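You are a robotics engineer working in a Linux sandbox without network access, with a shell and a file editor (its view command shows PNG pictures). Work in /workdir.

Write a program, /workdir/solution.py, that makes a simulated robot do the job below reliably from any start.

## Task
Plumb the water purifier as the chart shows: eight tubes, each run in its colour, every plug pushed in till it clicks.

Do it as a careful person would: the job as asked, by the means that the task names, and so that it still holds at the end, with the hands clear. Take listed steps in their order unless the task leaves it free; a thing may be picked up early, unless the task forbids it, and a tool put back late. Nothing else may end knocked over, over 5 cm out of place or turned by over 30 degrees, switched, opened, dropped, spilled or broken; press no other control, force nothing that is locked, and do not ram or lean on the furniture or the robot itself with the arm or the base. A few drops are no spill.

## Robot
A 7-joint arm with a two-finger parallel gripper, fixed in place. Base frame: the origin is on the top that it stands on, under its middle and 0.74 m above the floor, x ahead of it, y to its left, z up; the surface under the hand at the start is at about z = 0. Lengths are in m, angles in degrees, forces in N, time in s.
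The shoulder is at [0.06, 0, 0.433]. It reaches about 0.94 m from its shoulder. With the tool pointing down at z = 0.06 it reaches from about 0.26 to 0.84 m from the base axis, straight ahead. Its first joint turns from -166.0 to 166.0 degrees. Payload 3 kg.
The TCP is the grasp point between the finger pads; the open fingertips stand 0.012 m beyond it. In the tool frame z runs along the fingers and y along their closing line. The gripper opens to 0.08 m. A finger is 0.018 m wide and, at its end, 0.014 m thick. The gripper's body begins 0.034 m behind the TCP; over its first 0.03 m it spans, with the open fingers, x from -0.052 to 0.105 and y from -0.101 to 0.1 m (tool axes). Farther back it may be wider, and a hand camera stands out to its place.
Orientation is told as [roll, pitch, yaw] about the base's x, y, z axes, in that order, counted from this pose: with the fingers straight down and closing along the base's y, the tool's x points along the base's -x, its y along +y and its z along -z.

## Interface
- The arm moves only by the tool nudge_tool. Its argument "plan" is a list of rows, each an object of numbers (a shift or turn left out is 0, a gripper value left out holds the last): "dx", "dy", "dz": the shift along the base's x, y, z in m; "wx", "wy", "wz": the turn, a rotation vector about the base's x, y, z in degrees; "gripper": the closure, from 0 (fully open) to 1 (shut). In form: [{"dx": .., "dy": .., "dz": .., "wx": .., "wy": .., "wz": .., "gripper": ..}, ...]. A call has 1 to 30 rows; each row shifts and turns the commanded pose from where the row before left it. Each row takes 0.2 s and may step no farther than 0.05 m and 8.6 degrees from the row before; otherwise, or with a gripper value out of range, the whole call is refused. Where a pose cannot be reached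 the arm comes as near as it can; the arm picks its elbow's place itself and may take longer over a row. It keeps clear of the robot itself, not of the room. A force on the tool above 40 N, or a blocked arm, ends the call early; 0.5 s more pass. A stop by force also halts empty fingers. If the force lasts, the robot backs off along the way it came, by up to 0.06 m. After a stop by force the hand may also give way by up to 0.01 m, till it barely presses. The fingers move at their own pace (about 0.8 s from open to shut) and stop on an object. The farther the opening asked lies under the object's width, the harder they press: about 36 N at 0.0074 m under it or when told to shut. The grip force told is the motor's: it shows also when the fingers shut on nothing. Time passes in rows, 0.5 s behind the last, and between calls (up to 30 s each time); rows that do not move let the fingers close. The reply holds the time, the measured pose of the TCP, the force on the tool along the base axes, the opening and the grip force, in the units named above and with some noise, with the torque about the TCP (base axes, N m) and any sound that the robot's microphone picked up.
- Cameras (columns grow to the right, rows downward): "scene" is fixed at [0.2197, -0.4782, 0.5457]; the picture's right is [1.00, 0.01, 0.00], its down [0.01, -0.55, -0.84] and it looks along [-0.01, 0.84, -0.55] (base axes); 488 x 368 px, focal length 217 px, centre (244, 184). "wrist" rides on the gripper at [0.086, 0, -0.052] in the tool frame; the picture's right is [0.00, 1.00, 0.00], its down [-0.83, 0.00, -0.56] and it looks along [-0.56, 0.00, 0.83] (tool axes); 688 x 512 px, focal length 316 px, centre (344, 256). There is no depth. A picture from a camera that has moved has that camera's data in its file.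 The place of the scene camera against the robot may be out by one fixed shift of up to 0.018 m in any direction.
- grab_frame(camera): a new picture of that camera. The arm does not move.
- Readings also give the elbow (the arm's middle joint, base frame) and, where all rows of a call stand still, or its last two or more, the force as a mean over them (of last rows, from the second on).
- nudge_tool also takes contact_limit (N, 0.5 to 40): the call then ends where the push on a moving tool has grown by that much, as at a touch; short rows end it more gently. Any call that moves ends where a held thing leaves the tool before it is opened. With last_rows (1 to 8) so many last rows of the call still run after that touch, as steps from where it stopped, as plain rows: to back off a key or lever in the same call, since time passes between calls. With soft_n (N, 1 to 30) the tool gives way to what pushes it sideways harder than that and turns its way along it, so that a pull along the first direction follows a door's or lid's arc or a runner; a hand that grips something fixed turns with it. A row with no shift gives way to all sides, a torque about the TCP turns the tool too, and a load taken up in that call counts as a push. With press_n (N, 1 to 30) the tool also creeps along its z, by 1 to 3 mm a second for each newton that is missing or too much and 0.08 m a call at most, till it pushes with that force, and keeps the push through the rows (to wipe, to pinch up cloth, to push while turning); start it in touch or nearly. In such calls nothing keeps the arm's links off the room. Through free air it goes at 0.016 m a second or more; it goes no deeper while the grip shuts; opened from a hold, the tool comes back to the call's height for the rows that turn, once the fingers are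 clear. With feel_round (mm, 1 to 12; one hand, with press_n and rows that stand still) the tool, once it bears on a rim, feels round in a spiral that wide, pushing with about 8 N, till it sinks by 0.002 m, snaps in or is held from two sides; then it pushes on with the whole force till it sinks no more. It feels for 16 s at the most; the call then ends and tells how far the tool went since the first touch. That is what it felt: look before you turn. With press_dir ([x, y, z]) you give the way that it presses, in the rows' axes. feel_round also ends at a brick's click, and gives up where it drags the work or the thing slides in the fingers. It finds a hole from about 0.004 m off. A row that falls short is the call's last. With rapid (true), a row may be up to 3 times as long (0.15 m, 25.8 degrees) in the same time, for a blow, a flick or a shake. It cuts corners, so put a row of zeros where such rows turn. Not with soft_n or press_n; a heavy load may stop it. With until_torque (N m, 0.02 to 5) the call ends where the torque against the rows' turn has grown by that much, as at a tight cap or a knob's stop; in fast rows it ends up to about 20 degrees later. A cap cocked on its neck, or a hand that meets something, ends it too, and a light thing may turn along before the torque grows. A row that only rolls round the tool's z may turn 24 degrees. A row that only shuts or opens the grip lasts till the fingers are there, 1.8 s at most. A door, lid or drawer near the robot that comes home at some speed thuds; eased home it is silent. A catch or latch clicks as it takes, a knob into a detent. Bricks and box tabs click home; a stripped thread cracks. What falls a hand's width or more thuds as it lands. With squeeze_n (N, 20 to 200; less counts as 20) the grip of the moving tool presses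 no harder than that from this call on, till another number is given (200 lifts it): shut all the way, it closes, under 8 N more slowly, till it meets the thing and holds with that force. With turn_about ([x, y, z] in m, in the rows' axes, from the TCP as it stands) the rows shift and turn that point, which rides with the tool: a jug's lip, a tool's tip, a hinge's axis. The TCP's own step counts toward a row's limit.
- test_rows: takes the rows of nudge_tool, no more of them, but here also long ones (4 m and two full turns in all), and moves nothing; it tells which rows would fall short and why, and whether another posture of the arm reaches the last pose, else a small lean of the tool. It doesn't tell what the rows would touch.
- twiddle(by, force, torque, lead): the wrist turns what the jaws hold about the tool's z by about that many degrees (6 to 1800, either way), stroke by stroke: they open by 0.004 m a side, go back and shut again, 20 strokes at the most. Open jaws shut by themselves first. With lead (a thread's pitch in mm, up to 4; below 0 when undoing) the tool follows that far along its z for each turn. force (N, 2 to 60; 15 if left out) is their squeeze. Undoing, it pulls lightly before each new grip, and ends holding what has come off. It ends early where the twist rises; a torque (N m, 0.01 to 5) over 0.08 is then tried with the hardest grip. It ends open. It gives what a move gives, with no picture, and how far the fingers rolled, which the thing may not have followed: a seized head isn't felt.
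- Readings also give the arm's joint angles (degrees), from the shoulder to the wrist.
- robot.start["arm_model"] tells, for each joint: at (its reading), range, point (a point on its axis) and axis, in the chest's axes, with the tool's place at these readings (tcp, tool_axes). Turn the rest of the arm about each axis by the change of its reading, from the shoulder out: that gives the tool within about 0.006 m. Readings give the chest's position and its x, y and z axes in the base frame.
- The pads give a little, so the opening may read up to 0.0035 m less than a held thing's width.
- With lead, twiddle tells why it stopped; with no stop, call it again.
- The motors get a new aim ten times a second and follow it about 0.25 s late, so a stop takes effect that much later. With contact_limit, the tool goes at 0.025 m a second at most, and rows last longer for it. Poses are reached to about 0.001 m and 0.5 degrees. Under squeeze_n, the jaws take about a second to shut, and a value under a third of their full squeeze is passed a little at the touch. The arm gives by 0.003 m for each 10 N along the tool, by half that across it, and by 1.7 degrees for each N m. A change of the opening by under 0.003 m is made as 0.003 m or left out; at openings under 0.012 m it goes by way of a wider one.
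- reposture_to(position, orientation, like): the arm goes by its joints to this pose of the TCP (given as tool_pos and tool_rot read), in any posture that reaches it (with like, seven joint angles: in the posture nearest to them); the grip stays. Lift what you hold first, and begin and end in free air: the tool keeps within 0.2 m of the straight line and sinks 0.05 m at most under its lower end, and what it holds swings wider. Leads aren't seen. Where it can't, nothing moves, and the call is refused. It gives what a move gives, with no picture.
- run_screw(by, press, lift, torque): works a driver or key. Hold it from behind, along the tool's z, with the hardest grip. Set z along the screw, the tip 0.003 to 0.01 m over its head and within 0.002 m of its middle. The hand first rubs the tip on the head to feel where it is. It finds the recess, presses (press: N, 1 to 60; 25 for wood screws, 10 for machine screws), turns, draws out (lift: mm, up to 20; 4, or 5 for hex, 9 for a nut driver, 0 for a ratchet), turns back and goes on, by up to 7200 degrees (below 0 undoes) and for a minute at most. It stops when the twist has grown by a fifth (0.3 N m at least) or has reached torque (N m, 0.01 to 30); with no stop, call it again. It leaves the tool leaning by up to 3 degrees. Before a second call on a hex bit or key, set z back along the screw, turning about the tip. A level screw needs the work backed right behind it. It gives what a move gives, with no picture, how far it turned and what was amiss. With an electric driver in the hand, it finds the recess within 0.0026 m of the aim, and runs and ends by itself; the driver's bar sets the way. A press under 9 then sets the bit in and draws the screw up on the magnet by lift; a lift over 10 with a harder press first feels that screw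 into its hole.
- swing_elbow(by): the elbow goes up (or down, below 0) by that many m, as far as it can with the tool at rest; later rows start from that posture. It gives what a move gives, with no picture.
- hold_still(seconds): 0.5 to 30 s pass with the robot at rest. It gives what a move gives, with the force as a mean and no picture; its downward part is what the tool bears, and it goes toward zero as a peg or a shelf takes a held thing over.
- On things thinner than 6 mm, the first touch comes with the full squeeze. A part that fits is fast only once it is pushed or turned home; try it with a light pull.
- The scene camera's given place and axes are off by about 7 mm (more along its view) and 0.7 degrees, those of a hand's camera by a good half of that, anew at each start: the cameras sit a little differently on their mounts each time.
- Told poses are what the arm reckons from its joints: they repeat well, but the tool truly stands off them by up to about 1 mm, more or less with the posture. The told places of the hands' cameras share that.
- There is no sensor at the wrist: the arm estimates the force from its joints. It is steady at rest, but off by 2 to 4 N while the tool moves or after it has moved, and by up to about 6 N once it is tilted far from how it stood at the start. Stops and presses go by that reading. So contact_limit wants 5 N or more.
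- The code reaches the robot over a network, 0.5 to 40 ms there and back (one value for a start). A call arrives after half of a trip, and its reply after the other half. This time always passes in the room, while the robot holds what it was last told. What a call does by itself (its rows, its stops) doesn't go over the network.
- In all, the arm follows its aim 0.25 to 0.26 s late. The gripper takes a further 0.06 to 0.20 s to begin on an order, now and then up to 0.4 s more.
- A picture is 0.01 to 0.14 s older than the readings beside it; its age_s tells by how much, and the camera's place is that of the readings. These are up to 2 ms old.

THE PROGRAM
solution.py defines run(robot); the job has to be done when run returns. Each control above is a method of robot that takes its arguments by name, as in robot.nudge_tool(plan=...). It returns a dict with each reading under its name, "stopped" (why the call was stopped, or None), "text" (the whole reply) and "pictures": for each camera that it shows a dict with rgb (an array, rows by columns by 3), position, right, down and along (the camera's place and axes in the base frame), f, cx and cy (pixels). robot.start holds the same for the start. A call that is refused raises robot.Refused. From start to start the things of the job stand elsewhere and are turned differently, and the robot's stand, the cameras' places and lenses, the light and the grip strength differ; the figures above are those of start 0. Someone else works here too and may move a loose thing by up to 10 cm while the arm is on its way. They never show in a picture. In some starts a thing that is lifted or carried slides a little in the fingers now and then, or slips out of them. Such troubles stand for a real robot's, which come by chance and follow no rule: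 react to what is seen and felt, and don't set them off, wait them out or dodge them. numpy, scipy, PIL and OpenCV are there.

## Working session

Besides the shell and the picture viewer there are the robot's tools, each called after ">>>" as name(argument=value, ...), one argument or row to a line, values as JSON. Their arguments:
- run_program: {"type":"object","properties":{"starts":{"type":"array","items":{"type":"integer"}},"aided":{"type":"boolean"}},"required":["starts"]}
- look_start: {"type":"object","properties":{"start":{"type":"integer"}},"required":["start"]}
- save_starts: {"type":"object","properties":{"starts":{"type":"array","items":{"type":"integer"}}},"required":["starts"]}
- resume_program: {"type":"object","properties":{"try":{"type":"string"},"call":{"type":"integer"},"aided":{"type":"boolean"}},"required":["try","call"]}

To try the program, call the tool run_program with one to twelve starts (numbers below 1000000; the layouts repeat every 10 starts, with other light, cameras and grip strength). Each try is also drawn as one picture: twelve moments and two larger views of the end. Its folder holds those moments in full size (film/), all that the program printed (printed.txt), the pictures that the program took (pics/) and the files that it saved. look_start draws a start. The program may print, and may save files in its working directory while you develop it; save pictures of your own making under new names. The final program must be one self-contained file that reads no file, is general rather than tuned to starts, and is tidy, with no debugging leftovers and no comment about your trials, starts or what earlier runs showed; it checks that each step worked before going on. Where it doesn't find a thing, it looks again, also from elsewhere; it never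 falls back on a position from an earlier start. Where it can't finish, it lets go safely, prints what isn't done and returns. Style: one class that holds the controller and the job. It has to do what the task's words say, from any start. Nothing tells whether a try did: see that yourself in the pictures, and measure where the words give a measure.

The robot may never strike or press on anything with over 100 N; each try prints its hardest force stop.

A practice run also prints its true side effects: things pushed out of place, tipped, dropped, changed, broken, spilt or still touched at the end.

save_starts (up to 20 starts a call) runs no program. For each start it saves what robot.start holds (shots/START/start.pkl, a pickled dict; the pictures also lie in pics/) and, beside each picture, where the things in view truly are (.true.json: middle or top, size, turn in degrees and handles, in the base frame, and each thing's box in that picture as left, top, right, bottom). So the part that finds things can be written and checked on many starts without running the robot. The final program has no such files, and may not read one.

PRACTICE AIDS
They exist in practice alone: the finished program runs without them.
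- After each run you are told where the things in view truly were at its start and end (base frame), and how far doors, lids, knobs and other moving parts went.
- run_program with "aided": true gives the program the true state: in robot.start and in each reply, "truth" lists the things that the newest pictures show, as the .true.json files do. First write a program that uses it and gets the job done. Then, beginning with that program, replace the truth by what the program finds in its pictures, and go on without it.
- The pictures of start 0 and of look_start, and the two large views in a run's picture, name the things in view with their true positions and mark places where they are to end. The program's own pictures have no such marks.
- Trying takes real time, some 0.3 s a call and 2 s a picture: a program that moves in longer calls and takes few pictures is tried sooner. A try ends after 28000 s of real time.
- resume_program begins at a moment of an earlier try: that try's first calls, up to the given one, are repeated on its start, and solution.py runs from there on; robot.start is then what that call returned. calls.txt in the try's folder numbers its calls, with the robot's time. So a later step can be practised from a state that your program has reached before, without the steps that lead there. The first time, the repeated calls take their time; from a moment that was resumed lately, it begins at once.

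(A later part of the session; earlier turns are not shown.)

View /workdir/v/a.png

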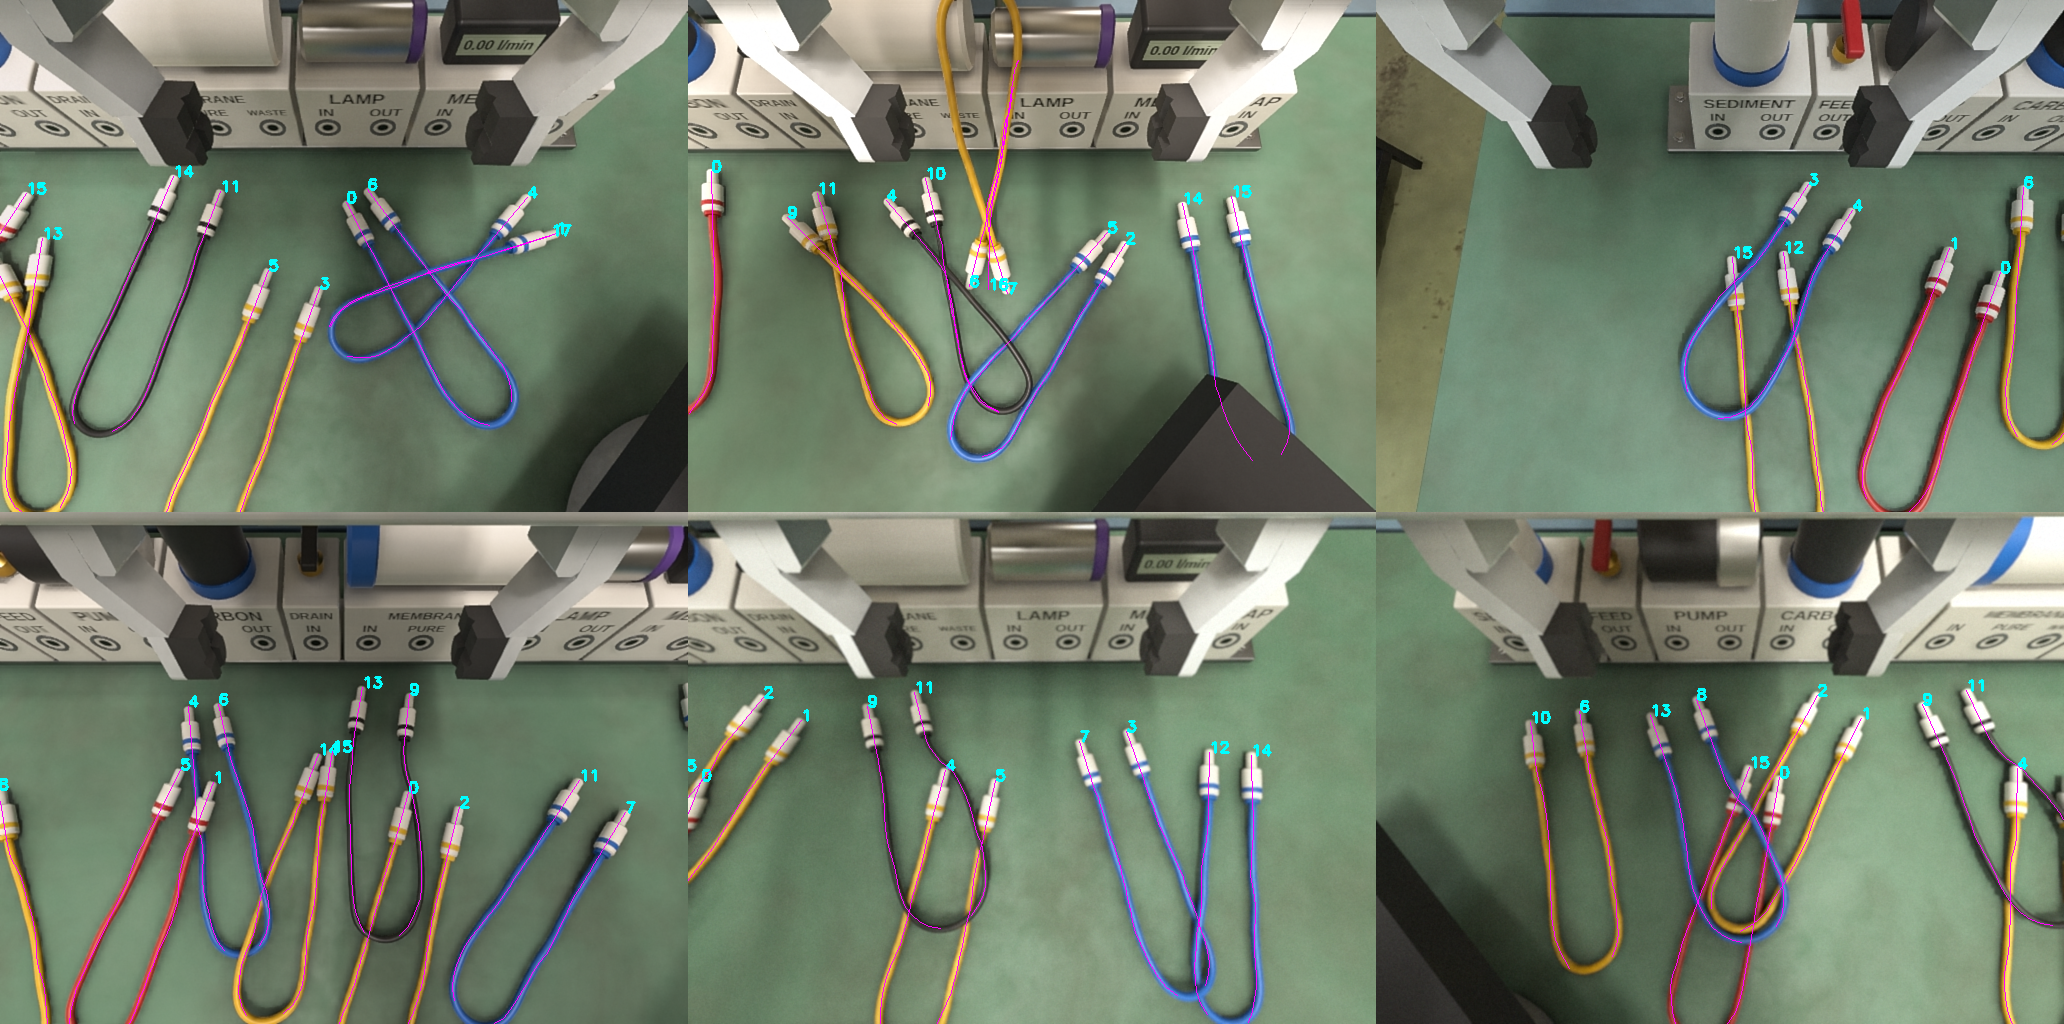

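```bash
cd /workdir; ls; ls src runs; wc -l src/*; cat src/a_head.py
```

```text
dv.py
fake.py
kin.py
kin2.py
lib0.py
lib1.py
mont.py
old
pics
plotk.py
pm.py
ports.py
runs
shots
solution.py
src
start0
t1.py
t2.py
t3.py
t4.py
t_kin.py
t_kin2.py
t_kin3.py
t_kin4.py
t_rows.py
tri.py
v
runs:
002_start1
003_start9
004_start7
005_start9
006_start9
007_start9
008_start9
009_start9
010_start9
011_start9
012_start9
013_start9
014_start0
014_start1
014_start2
014_start3
014_start4
014_start5
014_start6
014_start7
014_start8
014_start9
015_start12
015_start15
015_start16
016_start20
016_start21
016_start23
016_start24
016_start25
016_start27
016_start28
016_start29

src:
a_head.py
b_see.py
c_arm.py
d_survey.py
z_dev1.py
  209 src/a_head.py
  183 src/b_see.py
  330 src/c_arm.py
   33 src/d_survey.py
   20 src/z_dev1.py
  775 total
"""Plumb the water purifier: run eight tubes between its sixteen push-in ports.

Once the purifier is found, all places are in its frame: the origin is on the table
under the middle of the port face, x goes into the face, y to the left and z up.
"""
from itertools import combinations, product
from types import SimpleNamespace

import cv2
import numpy as np
from scipy.ndimage import map_coordinates
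from scipy.optimize import least_squares
from scipy.spatial.transform import Rotation

PORTS = ["SEDIMENT IN", "SEDIMENT OUT", "FEED OUT", "PUMP IN", "PUMP OUT", "CARBON IN",
         "CARBON OUT", "DRAIN IN", "MEMBRANE IN", "PURE", "WASTE", "LAMP IN", "LAMP OUT",
         "METER IN", "METER OUT", "TAP IN"]
CHART = [("red", 2, 0), ("yellow", 1, 5), ("yellow", 6, 3), ("yellow", 4, 8),
         ("black", 10, 7), ("blue", 9, 13), ("blue", 14, 11), ("blue", 12, 15)]
COLOURS = ("red", "yellow", "black", "blue")
PITCH, PORT_HEIGHT, RING = 0.048, 0.040, 0.0116
TIP, SHOULDER, COLLET = 0.022, 0.006, 0.026
HALF_STEPS, TUBE_STEP = 20, 0.009

X, Y, Z = np.eye(3)
DOWN = np.diag([-1.0, 1.0, -1.0])
POLE = np.array([-0.16, 0.15])
STAND = np.array([[-0.21, -0.135, 0.064], [0.152, 0.195, 0.102]])
CAMERA = np.array([0.086, 0.0, -0.052])
SIGHT = np.array([-0.56, 0.0, 0.83])
OPEN = 0.08


class Trouble(Exception):
    """A step did not work out."""


# ---------------------------------------------------------------- geometry

def unit(v):
    return v / np.maximum(np.linalg.norm(v, axis=-1, keepdims=True), 1e-12)


def turn(axis, degrees):
    return Rotation.from_rotvec(np.radians(degrees) * axis).as_matrix()


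def aim(yaw, tilt):
    """Tool axes with the hand facing along yaw and the fingers tilted forward by tilt."""
    return turn(Z, yaw) @ turn(Y, -tilt) @ DOWN


def rotation_between(start, end):
    """Rotation vector, in degrees, that takes one set of axes to another."""
    return np.degrees(Rotation.from_matrix(end @ start.T).as_rotvec())


def bearing(v):
    return np.degrees(np.arctan2(v[..., 1], v[..., 0]))


def wrapped(degrees):
    return (degrees + 180) % 360 - 180


def port_place(index):
    return np.multiply.outer((7.5 - np.asarray(index)) * PITCH, Y) + PORT_HEIGHT * Z


def grid(xs, ys, zs):
    return np.array(list(product(xs, ys, zs)), float)


def box_distance(points, low, high):
    """Distance of points from an upright box, below zero inside it."""
    beyond = np.maximum(np.subtract(low, points), np.subtract(points, high))
    return np.linalg.norm(np.maximum(beyond, 0), axis=-1) + np.minimum(beyond.max(-1), 0)


def finger_points(opening):
    """Points on the outline of both fingers, in the tool frame."""
    sides = opening / 2 + np.array([0.0, 0.007, 0.014])
    return grid([-0.009, 0, 0.009], np.r_[sides, -sides], [0.012, -0.004, -0.02])


def body_points():
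    """Points on the outline of the gripper's body, its bracket and its camera, in the tool frame."""
    across = np.linspace(-0.101, 0.101, 21)
    return np.vstack([grid([-0.021, 0, 0.021], across, [-0.034]),
                      grid([-0.03, 0.03], across[::4], [-0.065, -0.11]),
                      grid([-0.052], [-0.03, 0, 0.03], [-0.057, -0.11]),
                      grid([-0.05, 0.05], [-0.05, 0.05], [-0.15, -0.25]),
                      grid([0.076, 0.104], [-0.014, 0.014], [-0.044, -0.062]),
                      grid([0.089], [-0.014, 0.014], [-0.034])])


# ---------------------------------------------------------------- pictures

def project(view, points):
    seen = (points - view.origin) @ view.axes
    return seen[..., :2] / np.maximum(seen[..., 2:], 1e-3) * view.focal + view.centre


def rays(view, pixels):
    flat = (pixels - view.centre) / view.focal
    return np.concatenate([flat, np.ones_like(flat[..., :1])], -1) @ view.axes.T


def at_height(view, pixels, z):
    ray = rays(view, pixels)
    return view.origin + ray * (z - view.origin[2]) / np.minimum(ray[..., 2:], -1e-3)


def sample(view, image, points, outside=np.nan):
    """Values of a one-channel image at the places where the points are seen."""
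    pixels = project(view, points)
    return map_coordinates(image, [pixels[..., 1], pixels[..., 0]], order=1, cval=outside)


def ring_likeness(view, centres, along):
    """Correlation with a port's ring pattern at each centre, on a face running along `along`."""
    radii = np.array([0.001, 0.0025, 0.0062, 0.0089, 0.0102, 0.0132, 0.0145])
    shade = np.repeat([0.1, 0.1, 0.9, 0.4, 0.4, 1.0, 1.0], 12)
    angles = np.arange(12) * np.pi / 6
    spokes = np.outer(np.cos(angles), along) + np.outer(np.sin(angles), Z)
    seen = sample(view, view.grey, centres[:, None] + (radii[:, None, None] * spokes).reshape(-1, 3))
    return np.nan_to_num(unit(seen - seen.mean(1, keepdims=True)) @ unit(shade - shade.mean()))


def find_row(view):
    """The best row of ports in a view: (its score, a port's place, the bearing into the face)."""
    dark = cv2.GaussianBlur(view.grey, (0, 0), 3.0) - cv2.GaussianBlur(view.grey, (0, 0), 1.0)
    rows, cols = np.nonzero((dark == cv2.dilate(dark, np.ones((5, 5)))) & (dark > 6))
    spots = at_height(view, np.c_[cols, rows].astype(float), PORT_HEIGHT)
    spots = spots[np.linalg.norm(spots - view.origin, axis=1) < 0.7]
    best = 0, None, None
    if len(spots) < 3:
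        return best
    likeness = np.max([ring_likeness(view, spots, turn(Z, a) @ Y) for a in range(-90, 90, 15)], 0)
    spots = spots[likeness > 0.7]
    for a, b in combinations(spots, 2):
        if abs(np.linalg.norm(b - a) / PITCH - 1) > 0.1:
            continue
        origin, step = a, b - a
        for reach in (2, 5, 16):
            index = np.round((spots - origin) @ step / (step @ step))
            near = np.linalg.norm(spots - origin - np.outer(index, step), axis=1) < 0.005
            near &= np.abs(index) <= reach
            if len(set(index[near])) < 3:
                break
            step, origin = np.polyfit(index[near], spots[near], 1)
        else:
            score = np.maximum(0, ring_likeness(view, spots[near], unit(step)) - 0.7).sum()
            if score > best[0]:
                inward = np.cross(step, Z)
                inward *= np.sign(inward @ (origin - view.origin))
                best = score, origin + step * np.round(np.median(index[near])), float(bearing(inward))
    return best


def ring_edges(view, centre, reach=0.002):
    """Spokes of a ring on the face, and how far outside its radius the rim is seen on each."""
    angles = np.arange(48) * np.pi / 24
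    spokes = np.outer(np.cos(angles), Y) + np.outer(np.sin(angles), Z)
    offsets = np.linspace(-reach, reach, 33)
    seen = sample(view, view.grey, centre + (RING + offsets)[:, None] * spokes[:, None])
    rise = np.gradient(cv2.GaussianBlur(np.log(seen + 10), (0, 0), sigmaX=2, sigmaY=1e-3), axis=1)
    peak, good = subsample_peak(rise)
    good &= np.nan_to_num(seen[:, -4:].mean(1)) > 1.25 * np.nan_to_num(seen[:, :4].mean(1))
    return spokes[good], np.interp(peak[good], np.arange(33), offsets)


def subsample_peak(profiles):
    """Place of each row's highest value, between samples, and whether it is a true peak."""
    good = np.isfinite(profiles).all(1)
    profiles = np.nan_to_num(profiles)
    top = profiles.argmax(1)
    good &= (top > 0) & (top < profiles.shape[1] - 1)
    top = np.clip(top, 1, profiles.shape[1] - 2)
    left, mid, right = (profiles[np.arange(len(top)), top + k] for k in (-1, 0, 1))
    return top + 0.5 * (left - right) / np.minimum(left - 2 * mid + right, -1e-9), good


def robust_fit(design, values, scale):
    """Linear fit that disregards outliers: the solution and its residuals."""
    weights = np.ones(len(values))
    for width in (4, 2, 1, 1, 1, 1):
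        solution = np.linalg.lstsq(design * weights[:, None], values * weights, rcond=None)[0]
        residuals = values - design @ solution
        weights = 1 / (1 + (residuals / (scale * width)) ** 2)
    return solution, residuals


def find_ring(view, expected, reach):
    """Middle of the open port within reach of the expected place on the face, or None."""
    steps = np.arange(-reach, reach + 1e-6, 0.001)
    trials = expected + np.array([(0, y, z) for y, z in product(steps, steps)])
    likeness = ring_likeness(view, trials, Y)
    if likeness.max() < 0.8:
        return None
    centre = trials[likeness.argmax()]
    for _ in range(2):
        spokes, offsets = ring_edges(view, centre)
        if len(spokes) < 36:
            return None
        shift, residuals = robust_fit(np.c_[spokes[:, 1:], np.ones(len(spokes))], offsets, 0.0004)
        centre = centre + [0, shift[0], shift[1]]
    return centre if np.median(np.abs(residuals)) < 0.0006 else None
```

```bash
cd /workdir; cat src/b_see.py
```

```text
# ---------------------------------------------------------------- plugs and tubes

def ramp(value, start, end):
    return np.clip((value - start) / (end - start), 0, 1)


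def classify(view, table_colour, hidden):
    """Add maps to the view that tell how much each pixel is table, white or a tube's colour."""
    rgb = cv2.GaussianBlur((view.rgb / table_colour * [0.82, 1, 0.84]).astype(np.float32), (0, 0), 0.6)
    level = rgb.mean(-1)
    redder, bluer = ((rgb[..., k] - rgb[..., 1]) / (level + 0.1) for k in (0, 2))
    maps = {"red": ramp(redder, 0.15, 0.55) * ramp(bluer, -0.45, -0.3),
            "yellow": ramp(bluer, -0.22, -0.5) * ramp(redder, -0.04, 0.08) * ramp(redder, 0.65, 0.5),
            "blue": ramp(bluer, 0.05, 0.35) * ramp(redder, 0.05, -0.05)}
    plain = np.clip(1 - sum(maps.values()), 0, 1)
    green = plain * ramp(redder, -0.04, -0.11) * ramp(bluer, -0.02, -0.09)
    light = level * (cv2.blur(green, (41, 41)) + 0.03) / (cv2.blur(level * green, (41, 41)) + 0.025)
    maps["black"] = (plain - green) * ramp(light, 1.1, 0.75) + 0.5 * green * ramp(light, 0.6, 0.4)
    maps["white"] = (plain - green) * ramp(light, 0.9, 1.4)
    maps["table"] = green
    view.maps = {name: np.where(hidden, np.nan, image).astype(np.float32) for name, image in maps.items()}
    return view


def plug_pattern():
    """Sample points of a plug's looks: along, across and up in m, then the weights of white and colour."""
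    rows = []

    def add(stations, radius, shares, white, colour):
        for station, share in product(stations, shares):
            rows.append((station, radius * share, radius * np.sqrt(max(0, 1 - share ** 2)), white, colour))

    add((13, 17, 20.5), 4, (-0.6, 0, 0.6), 1, 0)
    add((4.5, 0, -4.5, -9), 7.5, (-0.8, -0.4, 0, 0.4, 0.8), 1, 0)
    add((-12.5, -14.5), 7.5, (-0.7, -0.3, 0.3, 0.7), -1, 1.5)
    add((-18,), 7.5, (-0.7, -0.3, 0.3, 0.7), 2, -1)
    add((-24.5,), 6, (-0.6, 0, 0.6), -1, 1.5)
    add((-31, -36), 3.2, (0,), -1, 2)
    add((14, 19), 6.5, (-1, 1), -1.5, 0)
    add((3, -6, -18), 9.5, (-1, 1), -1, 0)
    add((28,), 2, (-1, 1), -1, 0)
    pattern = np.array(rows) * [0.001, 0.001, 0.001, 1, 1]
    pattern[:, 3:] /= np.maximum(pattern[:, 3:], 0).sum()
    return pattern


PATTERN = plug_pattern()


def direction(yaw, pitch):
    yaw, pitch = np.radians(yaw), np.radians(pitch)
    return np.stack([np.cos(yaw) * np.cos(pitch), np.sin(yaw) * np.cos(pitch), np.sin(pitch)], -1)


def plug_likeness(views, colour, poses):
    """How well a plug fits the views at each pose (x, y, z, yaw, pitch): 1 at best."""
    centres, axes = poses[:, :3], direction(poses[:, 3], poses[:, 4])
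    total, count = np.zeros(len(poses)), np.full(len(poses), 1e-6)
    for view in views:
        across = unit(np.cross(view.origin - centres, axes))
        frames = np.stack([axes, across, np.cross(axes, across)], 1)
        points = centres[:, None] + PATTERN[:, :3] @ frames
        fit = (sample(view, view.maps["white"], points) * PATTERN[:, 3]
               + sample(view, view.maps[colour], points) * PATTERN[:, 4])
        total += np.nansum(fit, 1)
        count += np.isfinite(fit) @ np.maximum(PATTERN[:, 3:], 0).sum(1)
    return total / np.maximum(count, 0.9)


def seeing(views, point):
    """The views in which a point shows."""
    return [view for view in views if np.isfinite(sample(view, view.maps["table"], point[None])[0])]


def fit_plug(views, colour, pose, spread, random, rounds=7):
    """The plug that fits the views best near a pose, found by a shrinking random search."""
    for share in np.geomspace(1, 0.15, rounds):
        poses = pose + random.normal(size=(60, 5)) * spread * share
        poses[0] = pose
        lowest = 0.0072 + 0.012 * np.abs(np.sin(np.radians(poses[:, 4])))
        poses[:, 2] = np.maximum(poses[:, 2], lowest)
        likeness = plug_likeness(views, colour, poses)
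        merit = likeness - 1.0 * (poses[:, 2] - 0.0072)
        pose = poses[np.argsort(-merit)[:6]].mean(0)
    return SimpleNamespace(colour=colour, pose=pose, centre=pose[:3], axis=direction(*pose[3:]), port=None,
                           likeness=plug_likeness(views, colour, pose[None])[0])


def plug_hints(view):
    """Rough poses of plugs in one view, each with its likeness and colour."""
    white = cv2.GaussianBlur(np.nan_to_num(view.maps["white"]), (0, 0), 3)
    white += 1e-4 * cv2.GaussianBlur(white, (0, 0), 3)
    rows, cols = np.nonzero((white == cv2.dilate(white, np.ones((7, 7)))) & (white > 0.5))
    spots = at_height(view, np.c_[cols, rows].astype(float), 0.0075)
    in_front = (spots[:, 0] < -0.004) | ((np.abs(spots[:, 1]) > 0.42) & (spots[:, 0] < 0.1))
    hints = []
    for spot in spots[in_front & (np.linalg.norm(spots[:, :2] - view.origin[:2], axis=1) < 0.4)]:
        trials = grid(np.arange(0, 360, 15), [-0.003, 0.002, 0.006], [0])
        poses = np.c_[spot + direction(trials[:, 0], trials[:, 2]) * trials[:, 1:2], trials[:, ::2]]
        for colour in COLOURS:
            likeness = plug_likeness([view], colour, poses)
            hints.append((likeness.max(), colour, poses[likeness.argmax()], view))
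        hints[-4:] = [max(hints[-4:], key=lambda hint: hint[0])]
    return [hint for hint in hints if hint[0] > 0.4]


def spine(plug):
    """Points along the axis of a plug's body."""
    return plug.centre + np.outer(np.linspace(-0.022, 0.006, 8), plug.axis)


def gap(points, others):
    return np.linalg.norm(points[:, None] - others, axis=-1).min()


def find_plugs(views, random):
    """All loose plugs that the views show."""
    plugs = []
    hints = sorted((hint for view in views for hint in plug_hints(view)), key=lambda hint: -hint[0])
    for _, colour, pose, view in hints:
        ray = unit(pose[:3] - view.origin)
        if any(np.linalg.norm(np.cross(plug.centre - view.origin, ray)) < 0.009 for plug in plugs):
            continue
        watchers = seeing(views, pose[:3])
        trials = grid(np.arange(0, 0.055, 0.003), [-30, -15, 0, 15, 30], [0])
        poses = np.c_[pose[:3] + trials[:, :1] * ray / ray[2], np.full(len(trials), pose[3]), trials[:, 1]]
        pose = poses[(plug_likeness(watchers, colour, poses) - trials[:, 0] - 0.001 * np.abs(trials[:, 1])).argmax()]
        plug = fit_plug(watchers, colour, pose, [0.002, 0.002, 0.002, 7, 7], random)
        if plug.likeness > 0.55 and all(gap(spine(plug), spine(other)) > 0.008 for other in plugs):
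            plugs.append(plug)
    return plugs


def tube_misfit(views, colour, points):
    """How unlike the middle of a tube of this colour each point looks: 0 at best, about 2 on bare table."""
    total, count = np.full(len(points), 0.08), np.full(len(points), 0.1)
    for view in views:
        if ("trail", colour) not in view.maps:
            maps = view.maps
            covered = np.clip(1 - maps["table"] - maps[colour], 0, 1)
            view.maps["trail", colour] = -np.log(0.12 + cv2.GaussianBlur(0.88 * maps[colour] + 0.25 * covered, (0, 0), 1.5))
        misfit = sample(view, view.maps["trail", colour], points)
        total += np.nan_to_num(misfit)
        count += np.isfinite(misfit)
    return total / count


def trace_half(views, plug):
    """Likely courses of a plug's tube as far as its middle: their points and their costs."""
    bends = grid([-32, -22, -13, -6, 0, 6, 13, 22, 32], [-9, 0, 9], [0])[:, :2]
    paths = (plug.centre - COLLET * plug.axis)[None, None]
    angles = np.array([[plug.pose[3] + 180, -plug.pose[4]]])
    costs, last_bend = np.zeros(1), np.zeros((1, 2))
    views = [view for view in views if np.linalg.norm(view.origin[:2] - plug.centre[:2]) < 0.5]
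    for _ in range(HALF_STEPS):
        parent, bend = np.divmod(np.arange(len(costs) * len(bends)), len(bends))
        bend = bends[bend]
        heading = angles[parent] + bend
        points = paths[parent, -1] + TUBE_STEP * direction(*heading.T)
        points[:, 2] = np.maximum(points[:, 2], 0.003)
        heading[:, 1] = np.degrees(np.arcsin((points[:, 2] - paths[parent, -1, 2]) / (1.0001 * TUBE_STEP)))
        total = (costs[parent] + tube_misfit(views, plug.colour, points) + 2 * points[:, 2]
                 + 0.0003 * (bend ** 2).sum(1) + 0.0012 * ((bend - last_bend[parent]) ** 2).sum(1))
        order = np.argsort(total)[:1500]
        cells = np.c_[points[order] / [0.003, 0.003, 0.005], heading[order, 0] / 14].round().astype(np.int64)
        keep = order[np.sort(np.unique(cells @ [1 << 36, 1 << 24, 1 << 12, 1], return_index=True)[1])[:200]]
        paths = np.concatenate([paths[parent[keep]], points[keep, None]], 1)
        angles, costs, last_bend = heading[keep], total[keep], bend[keep]
    return paths, costs


def joint_cost(one, other):
    """Cost of the best way to join two half courses into one tube."""
    (paths, costs), (other_paths, other_costs) = one, other
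    ends, other_ends = paths[:, -1, None], other_paths[None, :, -1]
    ahead, other_ahead = unit(ends - paths[:, -2, None]), unit(other_ends - other_paths[None, :, -2])
    step, way = other_ends - ends, unit(ahead - other_ahead)
    along = (step * way).sum(-1)
    aside = (step ** 2).sum(-1) - along ** 2
    kink = np.degrees(np.arccos(np.clip(-(ahead * other_ahead).sum(-1), -1, 1)))
    return (costs[:, None] + other_costs + (along / 0.008) ** 2 + aside / 0.005 ** 2
            + (np.maximum(kink - 25, 0) / 20) ** 2).min()
```

```bash
cd /workdir; cat src/c_arm.py src/d_survey.py src/z_dev*.py
```

```text
class Plumber:
    """Holds the robot's controls and does the job."""

    def __init__(self, robot):
        self.robot = robot
        self.last = robot.start
        self.origin, self.axes = np.zeros(3), np.eye(3)
        self.mount = np.zeros(6)
        self.side = 1
        self.random = np.random.default_rng(0)
        model = robot.start["arm_model"]
        chest, chest_axes = np.array(robot.start["chest position"]), np.array(robot.start["chest axes"])
        self.arm = SimpleNamespace(
            at=np.array(model["at"]), limits=np.array(model["range"]).T,
            points=np.array(model["point"]) @ chest_axes + chest,
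            axes=unit(np.array(model["axis"]) @ chest_axes),
            tcp=np.array(model["tcp"]) @ chest_axes + chest,
            tool=(np.array(model["tool_axes"]) @ chest_axes).T)
        self.plugged = set()
        self.table_colour = None

    # ------------------------------------------------------------ readings

    @property
    def place(self):
        return (np.array(self.last["tool_pos"]) - self.origin) @ self.axes

    @property
    def tool(self):
        return self.axes.T @ Rotation.from_euler("xyz", self.last["tool_rot"], degrees=True).as_matrix() @ DOWN

    @property
    def joints(self):
        return np.array(self.last["joint angles"], float)

    @property
    def force(self):
        return np.array(self.last["force"]) @ self.axes

    # ------------------------------------------------------------ kinematics

    def forward(self, joints):
        """Tool place and axes, and each joint's point and axis, for rows of angles (base frame)."""
        arm, count = self.arm, len(joints)
        angles = np.radians(joints - arm.at)[..., None, None]
        spin, shift = np.tile(np.eye(3), (count, 1, 1)), np.zeros((count, 3))
        points, axes = np.zeros((2, count, 7, 3))
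        for i in range(7):
            points[:, i], axes[:, i] = spin @ arm.points[i] + shift, spin @ arm.axes[i]
            cross = np.cross(np.eye(3), arm.axes[i])
            spin = spin @ (np.eye(3) + np.sin(angles[:, i]) * cross + (1 - np.cos(angles[:, i])) * (cross @ cross))
            shift = points[:, i] - spin @ arm.points[i]
        return spin @ arm.tcp + shift, spin @ arm.tool, points, axes

    def solve(self, place, tool, seeds, rounds):
        """Postures that reach a pose from the seeds, and how awkward each one is."""
        place, tool = self.origin + self.axes @ place, self.axes @ tool
        joints = np.array(seeds)
        for _ in range(rounds):
            tcp, held, points, axes = self.forward(joints)
            twist = Rotation.from_matrix(tool @ held.transpose(0, 2, 1)).as_rotvec()
            error = np.c_[place - tcp, 0.3 * twist]
            jacobian = np.concatenate([np.cross(axes, tcp[:, None] - points), 0.3 * axes], 2)
            normal = jacobian.transpose(0, 2, 1) @ jacobian + 1e-4 * np.eye(6)
            step = np.degrees(jacobian @ np.linalg.solve(normal, error[..., None]))[..., 0]
            step *= np.minimum(1, 20 / np.maximum(np.abs(step).max(1, keepdims=True), 1e-9))
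            joints = np.clip(joints + step, *self.arm.limits)
        missed = np.linalg.norm(error, axis=1) > 0.001
        return joints, np.where(missed, np.inf, self.awkwardness(joints, points))

    def awkwardness(self, joints, points):
        """Low with the joints off their limits and the elbow out to one side, clear of the pole."""
        low, high = self.arm.limits
        margin = np.minimum(joints - low, high - joints)
        shoulder, elbow, wrist = points[:, 1], points[:, 3], points[:, 4]
        line = unit(wrist - shoulder)
        left = unit(np.cross(Z, line))
        swivel = np.degrees(np.arctan2(((elbow - shoulder) * left).sum(1),
                                       ((elbow - shoulder) * np.cross(line, left)).sum(1)))
        pole = np.min([np.linalg.norm(p[:, :2] - POLE, axis=1)
                       for p in (elbow, points[:, 2], (elbow + shoulder) / 2)], 0)
        return ((3 * np.maximum(0, 1 - margin / 20) ** 3 + 8 * np.maximum(0, 1 - margin / 6) ** 2).sum(1)
                + 2 * np.maximum(0, 1 - joints[:, 1] / 20) ** 2
                + 4 * np.maximum(0, (60 - joints[:, 3]) / 30) ** 2
                + 4 * np.maximum(0, (0.18 - pole) / 0.07) ** 3
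                + 0.8 * ((swivel - 50 * self.side) / 45) ** 2)

    def next_posture(self, place, tool, before):
        """A good posture for a pose that follows on from the posture before."""
        _, _, points, axes = self.forward(before[None])
        jacobian = np.c_[np.cross(axes[0], points[0]), axes[0]]
        slack = np.linalg.svd(jacobian.T)[2][-1]
        seeds = before + np.outer(np.linspace(-50, 50, 21), slack)
        joints, cost = self.solve(place, tool, seeds, 10)
        best = (cost + 1e-5 * ((joints - before) ** 2).sum(1)).argmin()
        return joints[best], cost[best]

    # ------------------------------------------------------------ moving

    def clearance(self, points):
        """How far each point is from the purifier, its chart, its plugs and the robot's stand."""
        x, y, z = np.moveaxis(points, -1, 0)
        gaps = [box_distance(points, [0, -0.39, -1], [1, 0.39, 0.175]),
                box_distance(points, [-0.008, -0.42, -1], [1, 0.42, 0.005]),
                np.maximum(0.9 * (0.045 + 0.43 * np.maximum(z - 0.13, 0) - x), z - 0.47),
                box_distance(points @ self.axes.T + self.origin, *STAND)]
        for _, port_y, port_z in map(port_place, self.plugged):
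            gaps.append(np.sqrt(np.minimum(x + 0.026, 0) ** 2 + (y - port_y) ** 2 + (z - port_z) ** 2) - 0.0075)
        return np.min(gaps, 0)

    def hand_clearance(self, place, tool, opening):
        return self.clearance(place + np.vstack([finger_points(opening), body_points()]) @ tool.T).min()

    def nudge(self, shift=(0, 0, 0), spin=(0, 0, 0), opening=None, step=0.04, rest=0, **options):
        """Shift and turn the tool in a straight line, in rows no longer than step."""
        count = int(max(1, np.ceil(np.linalg.norm(shift) / step), np.ceil(np.linalg.norm(spin) / 8)))
        values = np.r_[self.axes @ shift, self.axes @ spin] / count
        row = dict(zip(("dx", "dy", "dz", "wx", "wy", "wz"), values.tolist()))
        if opening is not None:
            row["gripper"] = 1 - opening / OPEN
        rows = [row] * count + [{"dx": 0.0}] * rest
        for first in range(0, len(rows), 30):
            self.last = self.robot.nudge_tool(plan=rows[first:first + 30], **options)
            if self.last["stopped"]:
                break
        return self.last["stopped"]

    def slide_to(self, place, tool=None, **options):
        spin = np.zeros(3) if tool is None else rotation_between(self.tool, tool)
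        return self.nudge(place - self.place, spin, **options)

    def set_fingers(self, opening):
        self.nudge(opening=opening)

    def route(self, poses, start=None):
        """Steps along straight lines through the poses, or None if they are out of reach.

        Before the last pose the hand tilts back wherever the arm would be cramped.
        """
        place, tool, joints = start or (self.place, self.tool, self.joints)
        steps = []
        for number, (goal, goal_tool) in enumerate(poses, 1):
            spin = rotation_between(tool, goal_tool)
            count = int(max(1, np.ceil(np.linalg.norm(goal - place) / 0.07), np.ceil(np.linalg.norm(spin) / 12)))
            for k in range(1, count + 1):
                here, held = place + (goal - place) * k / count, turn(spin, k / count) @ tool
                choices = []
                for back in (0,) if (number, k) == (len(poses), count) else (0, 8, 16, 24, 32):
                    eased = held @ turn(Y, back)
                    if back and self.hand_clearance(here, eased, OPEN) < 0.01:
                        break
                    posture, cost = self.next_posture(here, eased, joints)
                    choices.append((cost + 0.02 * back, eased, posture))
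                    if cost < 1.5:
                        break
                cost, held, joints = min(choices, key=lambda choice: choice[0])
                if cost > 6:
                    return None
                steps.append((here, held, joints, k == count))
            place, tool = goal, goal_tool
        return steps

    def strays(self, joints):
        """How far the hand leaves its straight way when the joints run evenly to a posture."""
        places, tools, _, _ = self.forward(np.linspace(self.joints, joints, 5))
        marks = places[:, None] + np.array([[0, 0, 0], [0, 0.1, -0.03], [0, -0.1, -0.03]]) @ tools.transpose(0, 2, 1)
        return np.linalg.norm(marks - np.linspace(marks[0], marks[-1], 5), axis=-1).max()

    def follow(self, steps):
        """Go along a route in as few joint moves as keep close to it."""
        while steps:
            count = next(k for k, step in enumerate(steps, 1) if step[3])
            while count > 1 and self.strays(steps[count - 1][2]) > 0.018:
                count -= 1
            self.swing_to(*steps[count - 1][:3])
            steps = steps[count:]

    def swing_to(self, place, tool, joints, splits=3):
        if splits and self.strays(joints) > 0.018:
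            half = (self.place + place) / 2, turn(rotation_between(self.tool, tool), 0.5) @ self.tool
            postures, cost = self.solve(*half, [(self.joints + joints) / 2], 20)
            if np.isfinite(cost[0]):
                self.swing_to(*half, postures[0], splits - 1)
                return self.swing_to(place, tool, joints, splits - 1)
        if not self.reposture(place, tool, joints):
            self.slide_to(place, tool)
        if self.last["stopped"]:
            raise Trouble(f"a move was stopped ({self.last['stopped']})")
        if np.linalg.norm(self.place - place) > 0.015:
            raise Trouble("a move fell short")

    def reposture(self, place, tool, joints):
        angles = Rotation.from_matrix(self.axes @ tool @ DOWN).as_euler("xyz", degrees=True)
        try:
            self.last = self.robot.reposture_to(position=(self.origin + self.axes @ place).tolist(),
                                                orientation=angles.tolist(), like=joints.tolist())
        except self.robot.Refused:
            return False
        return True

    def way_to(self, place, tool, height=0.12, start=None):
        """A route that rises to a height, keeps off the purifier and comes down on a pose."""
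        def above(point, held):
            point = np.array([point[0], point[1], max(point[2], height)])
            while self.hand_clearance(point, held, OPEN) < 0.025 and point[0] > -0.16:
                point[0] -= 0.01
            return point

        here, held = (start or (self.place, self.tool))[:2]
        poses = [(above(here, held), held), (above(place, tool), tool)]
        poses = [pose for pose, end in zip(poses, (here, place)) if np.linalg.norm(pose[0] - end) > 0.005]
        steps = self.route(poses + [(place, tool)], start)
        if steps and min(self.hand_clearance(step[0], step[1], OPEN / 2) for step in steps) > 0.003:
            return steps
        return None

    def travel(self, place, tool, height=0.12):
        """Go to a pose; False, with nothing moved, if there is no way there."""
        steps = self.way_to(place, tool, height)
        if steps:
            self.follow(steps)
        return bool(steps)

    # ------------------------------------------------------------ finding the purifier

    def view_of(self, picture):
        view = SimpleNamespace(
            rgb=picture["rgb"], grey=cv2.cvtColor(picture["rgb"], cv2.COLOR_RGB2GRAY).astype(np.float32),
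            focal=picture["f"], centre=np.array([picture["cx"], picture["cy"]]) - 0.5,
            told_origin=np.array(picture["position"], float),
            told_axes=Rotation.from_matrix(np.c_[picture["right"], picture["down"], picture["along"]]).as_matrix())
        return self.placed(view)

    def placed(self, view):
        """The view with its camera where the calibration says that it truly is."""
        view.origin = (view.told_origin + view.told_axes @ self.mount[3:] - self.origin) @ self.axes
        view.axes = self.axes.T @ view.told_axes @ Rotation.from_rotvec(self.mount[:3]).as_matrix()
        return view

    def look(self):
        return self.view_of(self.robot.grab_frame(camera="wrist")["pictures"]["wrist"])

    def spot_purifier(self):
        """Set the frame on some port of the row, looking round until the row is seen."""
        best = find_row(self.view_of(self.robot.start["pictures"]["wrist"]))
        azimuth = bearing(self.place)
        for side, yaw in ((0, 0), (0, -45), (0, 45), (-35, 0), (35, 0), (-35, -45), (35, 45)):
            if best[0] > 0.8:
                break
            self.slide_to(turn(Z, bearing(self.place)) @ [0.44, 0, max(self.place[2], 0.33)])
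            heading = np.clip(azimuth + side, -60, 60)
            self.slide_to(turn(Z, heading) @ [0.44, 0, 0.33], aim(heading + yaw, -5))
            best = max(best, find_row(self.look()), key=lambda row: row[0])
        if best[0] < 0.4:
            raise Trouble("the purifier was not found")
        self.origin, self.axes = best[1] * [1, 1, 0], turn(Z, best[2])

    def take_side(self):
        """Reach out in free air and swing the elbow to the side away from the row's near end."""
        self.side = -1 if bearing(self.axes[:, 0]) > 20 else 1
        ahead, aside, _ = self.origin @ self.axes
        lateral = np.copysign(np.sqrt(0.64 ** 2 - (ahead - 0.14) ** 2), self.place[1] + aside)
        place = np.array([-0.14, lateral - aside, 0.30])
        self.slide_to(place, aim(0, 0))
        steps = self.route([(place, aim(0, -5)), (place, aim(0, -10))])
        if not steps:
            raise Trouble("the arm found no way to its working posture")
        self.follow(steps)

    def calibrate(self):
        """Find all sixteen ports, and from them the purifier's frame and the camera's true mount."""
        sightings = []

        def study(index, yaw, tilt, distance, roll=0):
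            for back in (0, 8, 16):
                tool = turn(X, roll) @ aim(yaw, tilt - back)
                place = port_place(index + 7.5) - tool @ (CAMERA + distance * SIGHT)
                if self.hand_clearance(place, tool, OPEN) > 0.02 and self.travel(place, tool):
                    break
            else:
                return
            view = self.look()
            for k in range(index - 7, index + 8):
                centre = find_ring(view, port_place(k + 7.5), 0.006 if len(sightings) > 25 else 0.012)
                if centre is not None:
                    sightings.append((view, k, project(view, centre)))
            self.adjust(sightings)

        def span():
            return min(k for _, k, _ in sightings), max(k for _, k, _ in sightings)

        for index in (0, 2, -2):
            study(index, 0, 0, 0.26)
            if len(sightings) > 2:
                break
        else:
            raise Trouble("the ports were not found")
        for distance, yaw in ((0.26, 15), (0.22, 30), (0.3, 0)):
            study(span()[0] + 2, -yaw, -5, distance)
            study(span()[1] - 2, yaw, -5, distance)
            if span()[1] - span()[0] == 15:
                break
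        else:
            raise Trouble("the row of ports was not seen from end to end")
        first, last = span()
        middle = min(range(first + 3, last - 2), key=lambda k: abs(
            np.linalg.norm(self.origin + self.axes @ port_place(k + 7.5)) - 0.62))
        for yaw, tilt, distance, roll in ((0, -25, 0.28, 0), (35, 5, 0.22, 0), (-35, 5, 0.22, 0),
                                          (0, 25, 0.2, 15), (0, 25, 0.2, -15)):
            study(middle, yaw, tilt, distance, roll)
        self.origin = self.origin + self.axes @ (-(first + 7.5) * PITCH * Y)

    def adjust(self, sightings):
        """Fit the frame and the camera's mount to all sightings of ports so far."""
        origin, axes = self.origin, self.axes
        spread = np.r_[[0.007] * 3, [0.004] * 3, 0.001]
        views = {id(view): view for view, _, _ in sightings}.values()

        def misfit(values):
            self.mount, self.origin = values[:6], origin + values[6:9]
            self.axes = turn(Z, np.degrees(values[9])) @ axes
            for view in views:
                self.placed(view)
            errors = [project(view, port_place(k + 7.5)) - pixel for view, k, pixel in sightings]
            return np.r_[np.ravel(errors), 0.5 * np.r_[self.mount, self.origin[2]] / spread]

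        fit = least_squares(misfit, np.r_[self.mount, np.zeros(4)], loss="soft_l1", f_scale=0.5, x_scale=0.001)
        misfit(fit.x)

    # ------------------------------------------------------------ surveying the table

    def look_down(self):
        """A view of the table with its pixels classified, less those of the hand and the stand."""
        view = self.look()
        return self.classified(view, self.place, self.tool, self.last["grip_width"])

    def classified(self, view, place, tool, opening):
        height, width = view.grey.shape
        pixels = np.stack(np.meshgrid(np.arange(width), np.arange(height)), -1).astype(float)
        hidden = np.zeros((height, width), np.uint8)
        outline = np.array([(-0.002, 0.014), (0.016, 0.014), (-0.002, -0.012), (0.008, -0.034), (0.042, -0.034)])
        for side in (-1, 1):
            corners = np.array([(x, side * (opening / 2 + y), z) for x in (-0.011, 0.011) for y, z in outline])
            cv2.fillConvexPoly(hidden, cv2.convexHull(project(view, place + corners @ tool.T).astype(np.int32)), 1)
        for z in np.linspace(*STAND[:, 2], 3):
            if view.origin[2] > z:
                flat = (at_height(view, pixels, z) @ self.axes.T + self.origin)[..., :2]
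                hidden |= ((flat > STAND[0, :2]) & (flat < STAND[1, :2])).all(-1)
        if self.table_colour is None:
            x, y, _ = np.moveaxis(at_height(view, pixels, 0), -1, 0)
            self.table_colour = np.median(view.rgb[(x < -0.02) & (x > -0.25) & (np.abs(y) < 0.4) & (hidden == 0)], 0)
        return classify(view, self.table_colour, hidden > 0)

    def survey_views(self, spots):
        views = []
        for y in spots:
            for x, share, z, tilt in ((-0.11, 1, 0.21, -22), (-0.11, 0.85, 0.21, -22), (-0.09, 1, 0.18, -22),
                                      (-0.09, 0.7, 0.18, -22)):
                if self.travel(np.array([x, y * share, z]), aim(0, tilt)):
                    views.append(self.look())
                    break
        return views

def run(robot):
    import pickle,time
    np.set_printoptions(precision=4,suppress=True,linewidth=200)
    P=Plumber(robot)
    rep=P.reposture
    def rp(*a):
        r=rep(*a)
        if not r: print('refused',a[0],a[2])
        return r
    P.reposture=rp
    adj=P.adjust; S=[]
    def ad(s):
        adj(s); S[:]=s
    P.adjust=ad
    P.spot_purifier(); P.take_side(); P.calibrate()
    print(P.side,P.origin@P.axes,bearing(P.axes[:,0]).round(2),np.degrees(P.mount[:3]).round(2),(P.mount[3:]*1000).round(1),len(S),len({id(s[0]) for s in S}))
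    V=P.survey_views(np.linspace(.36,-.36,5)*(1 if P.place[1]>0 else -1))
    pickle.dump((V,P.origin,P.axes,P.mount),open('survey.pkl','wb'))
    print(len(V),P.last['t'],time.process_time())
```

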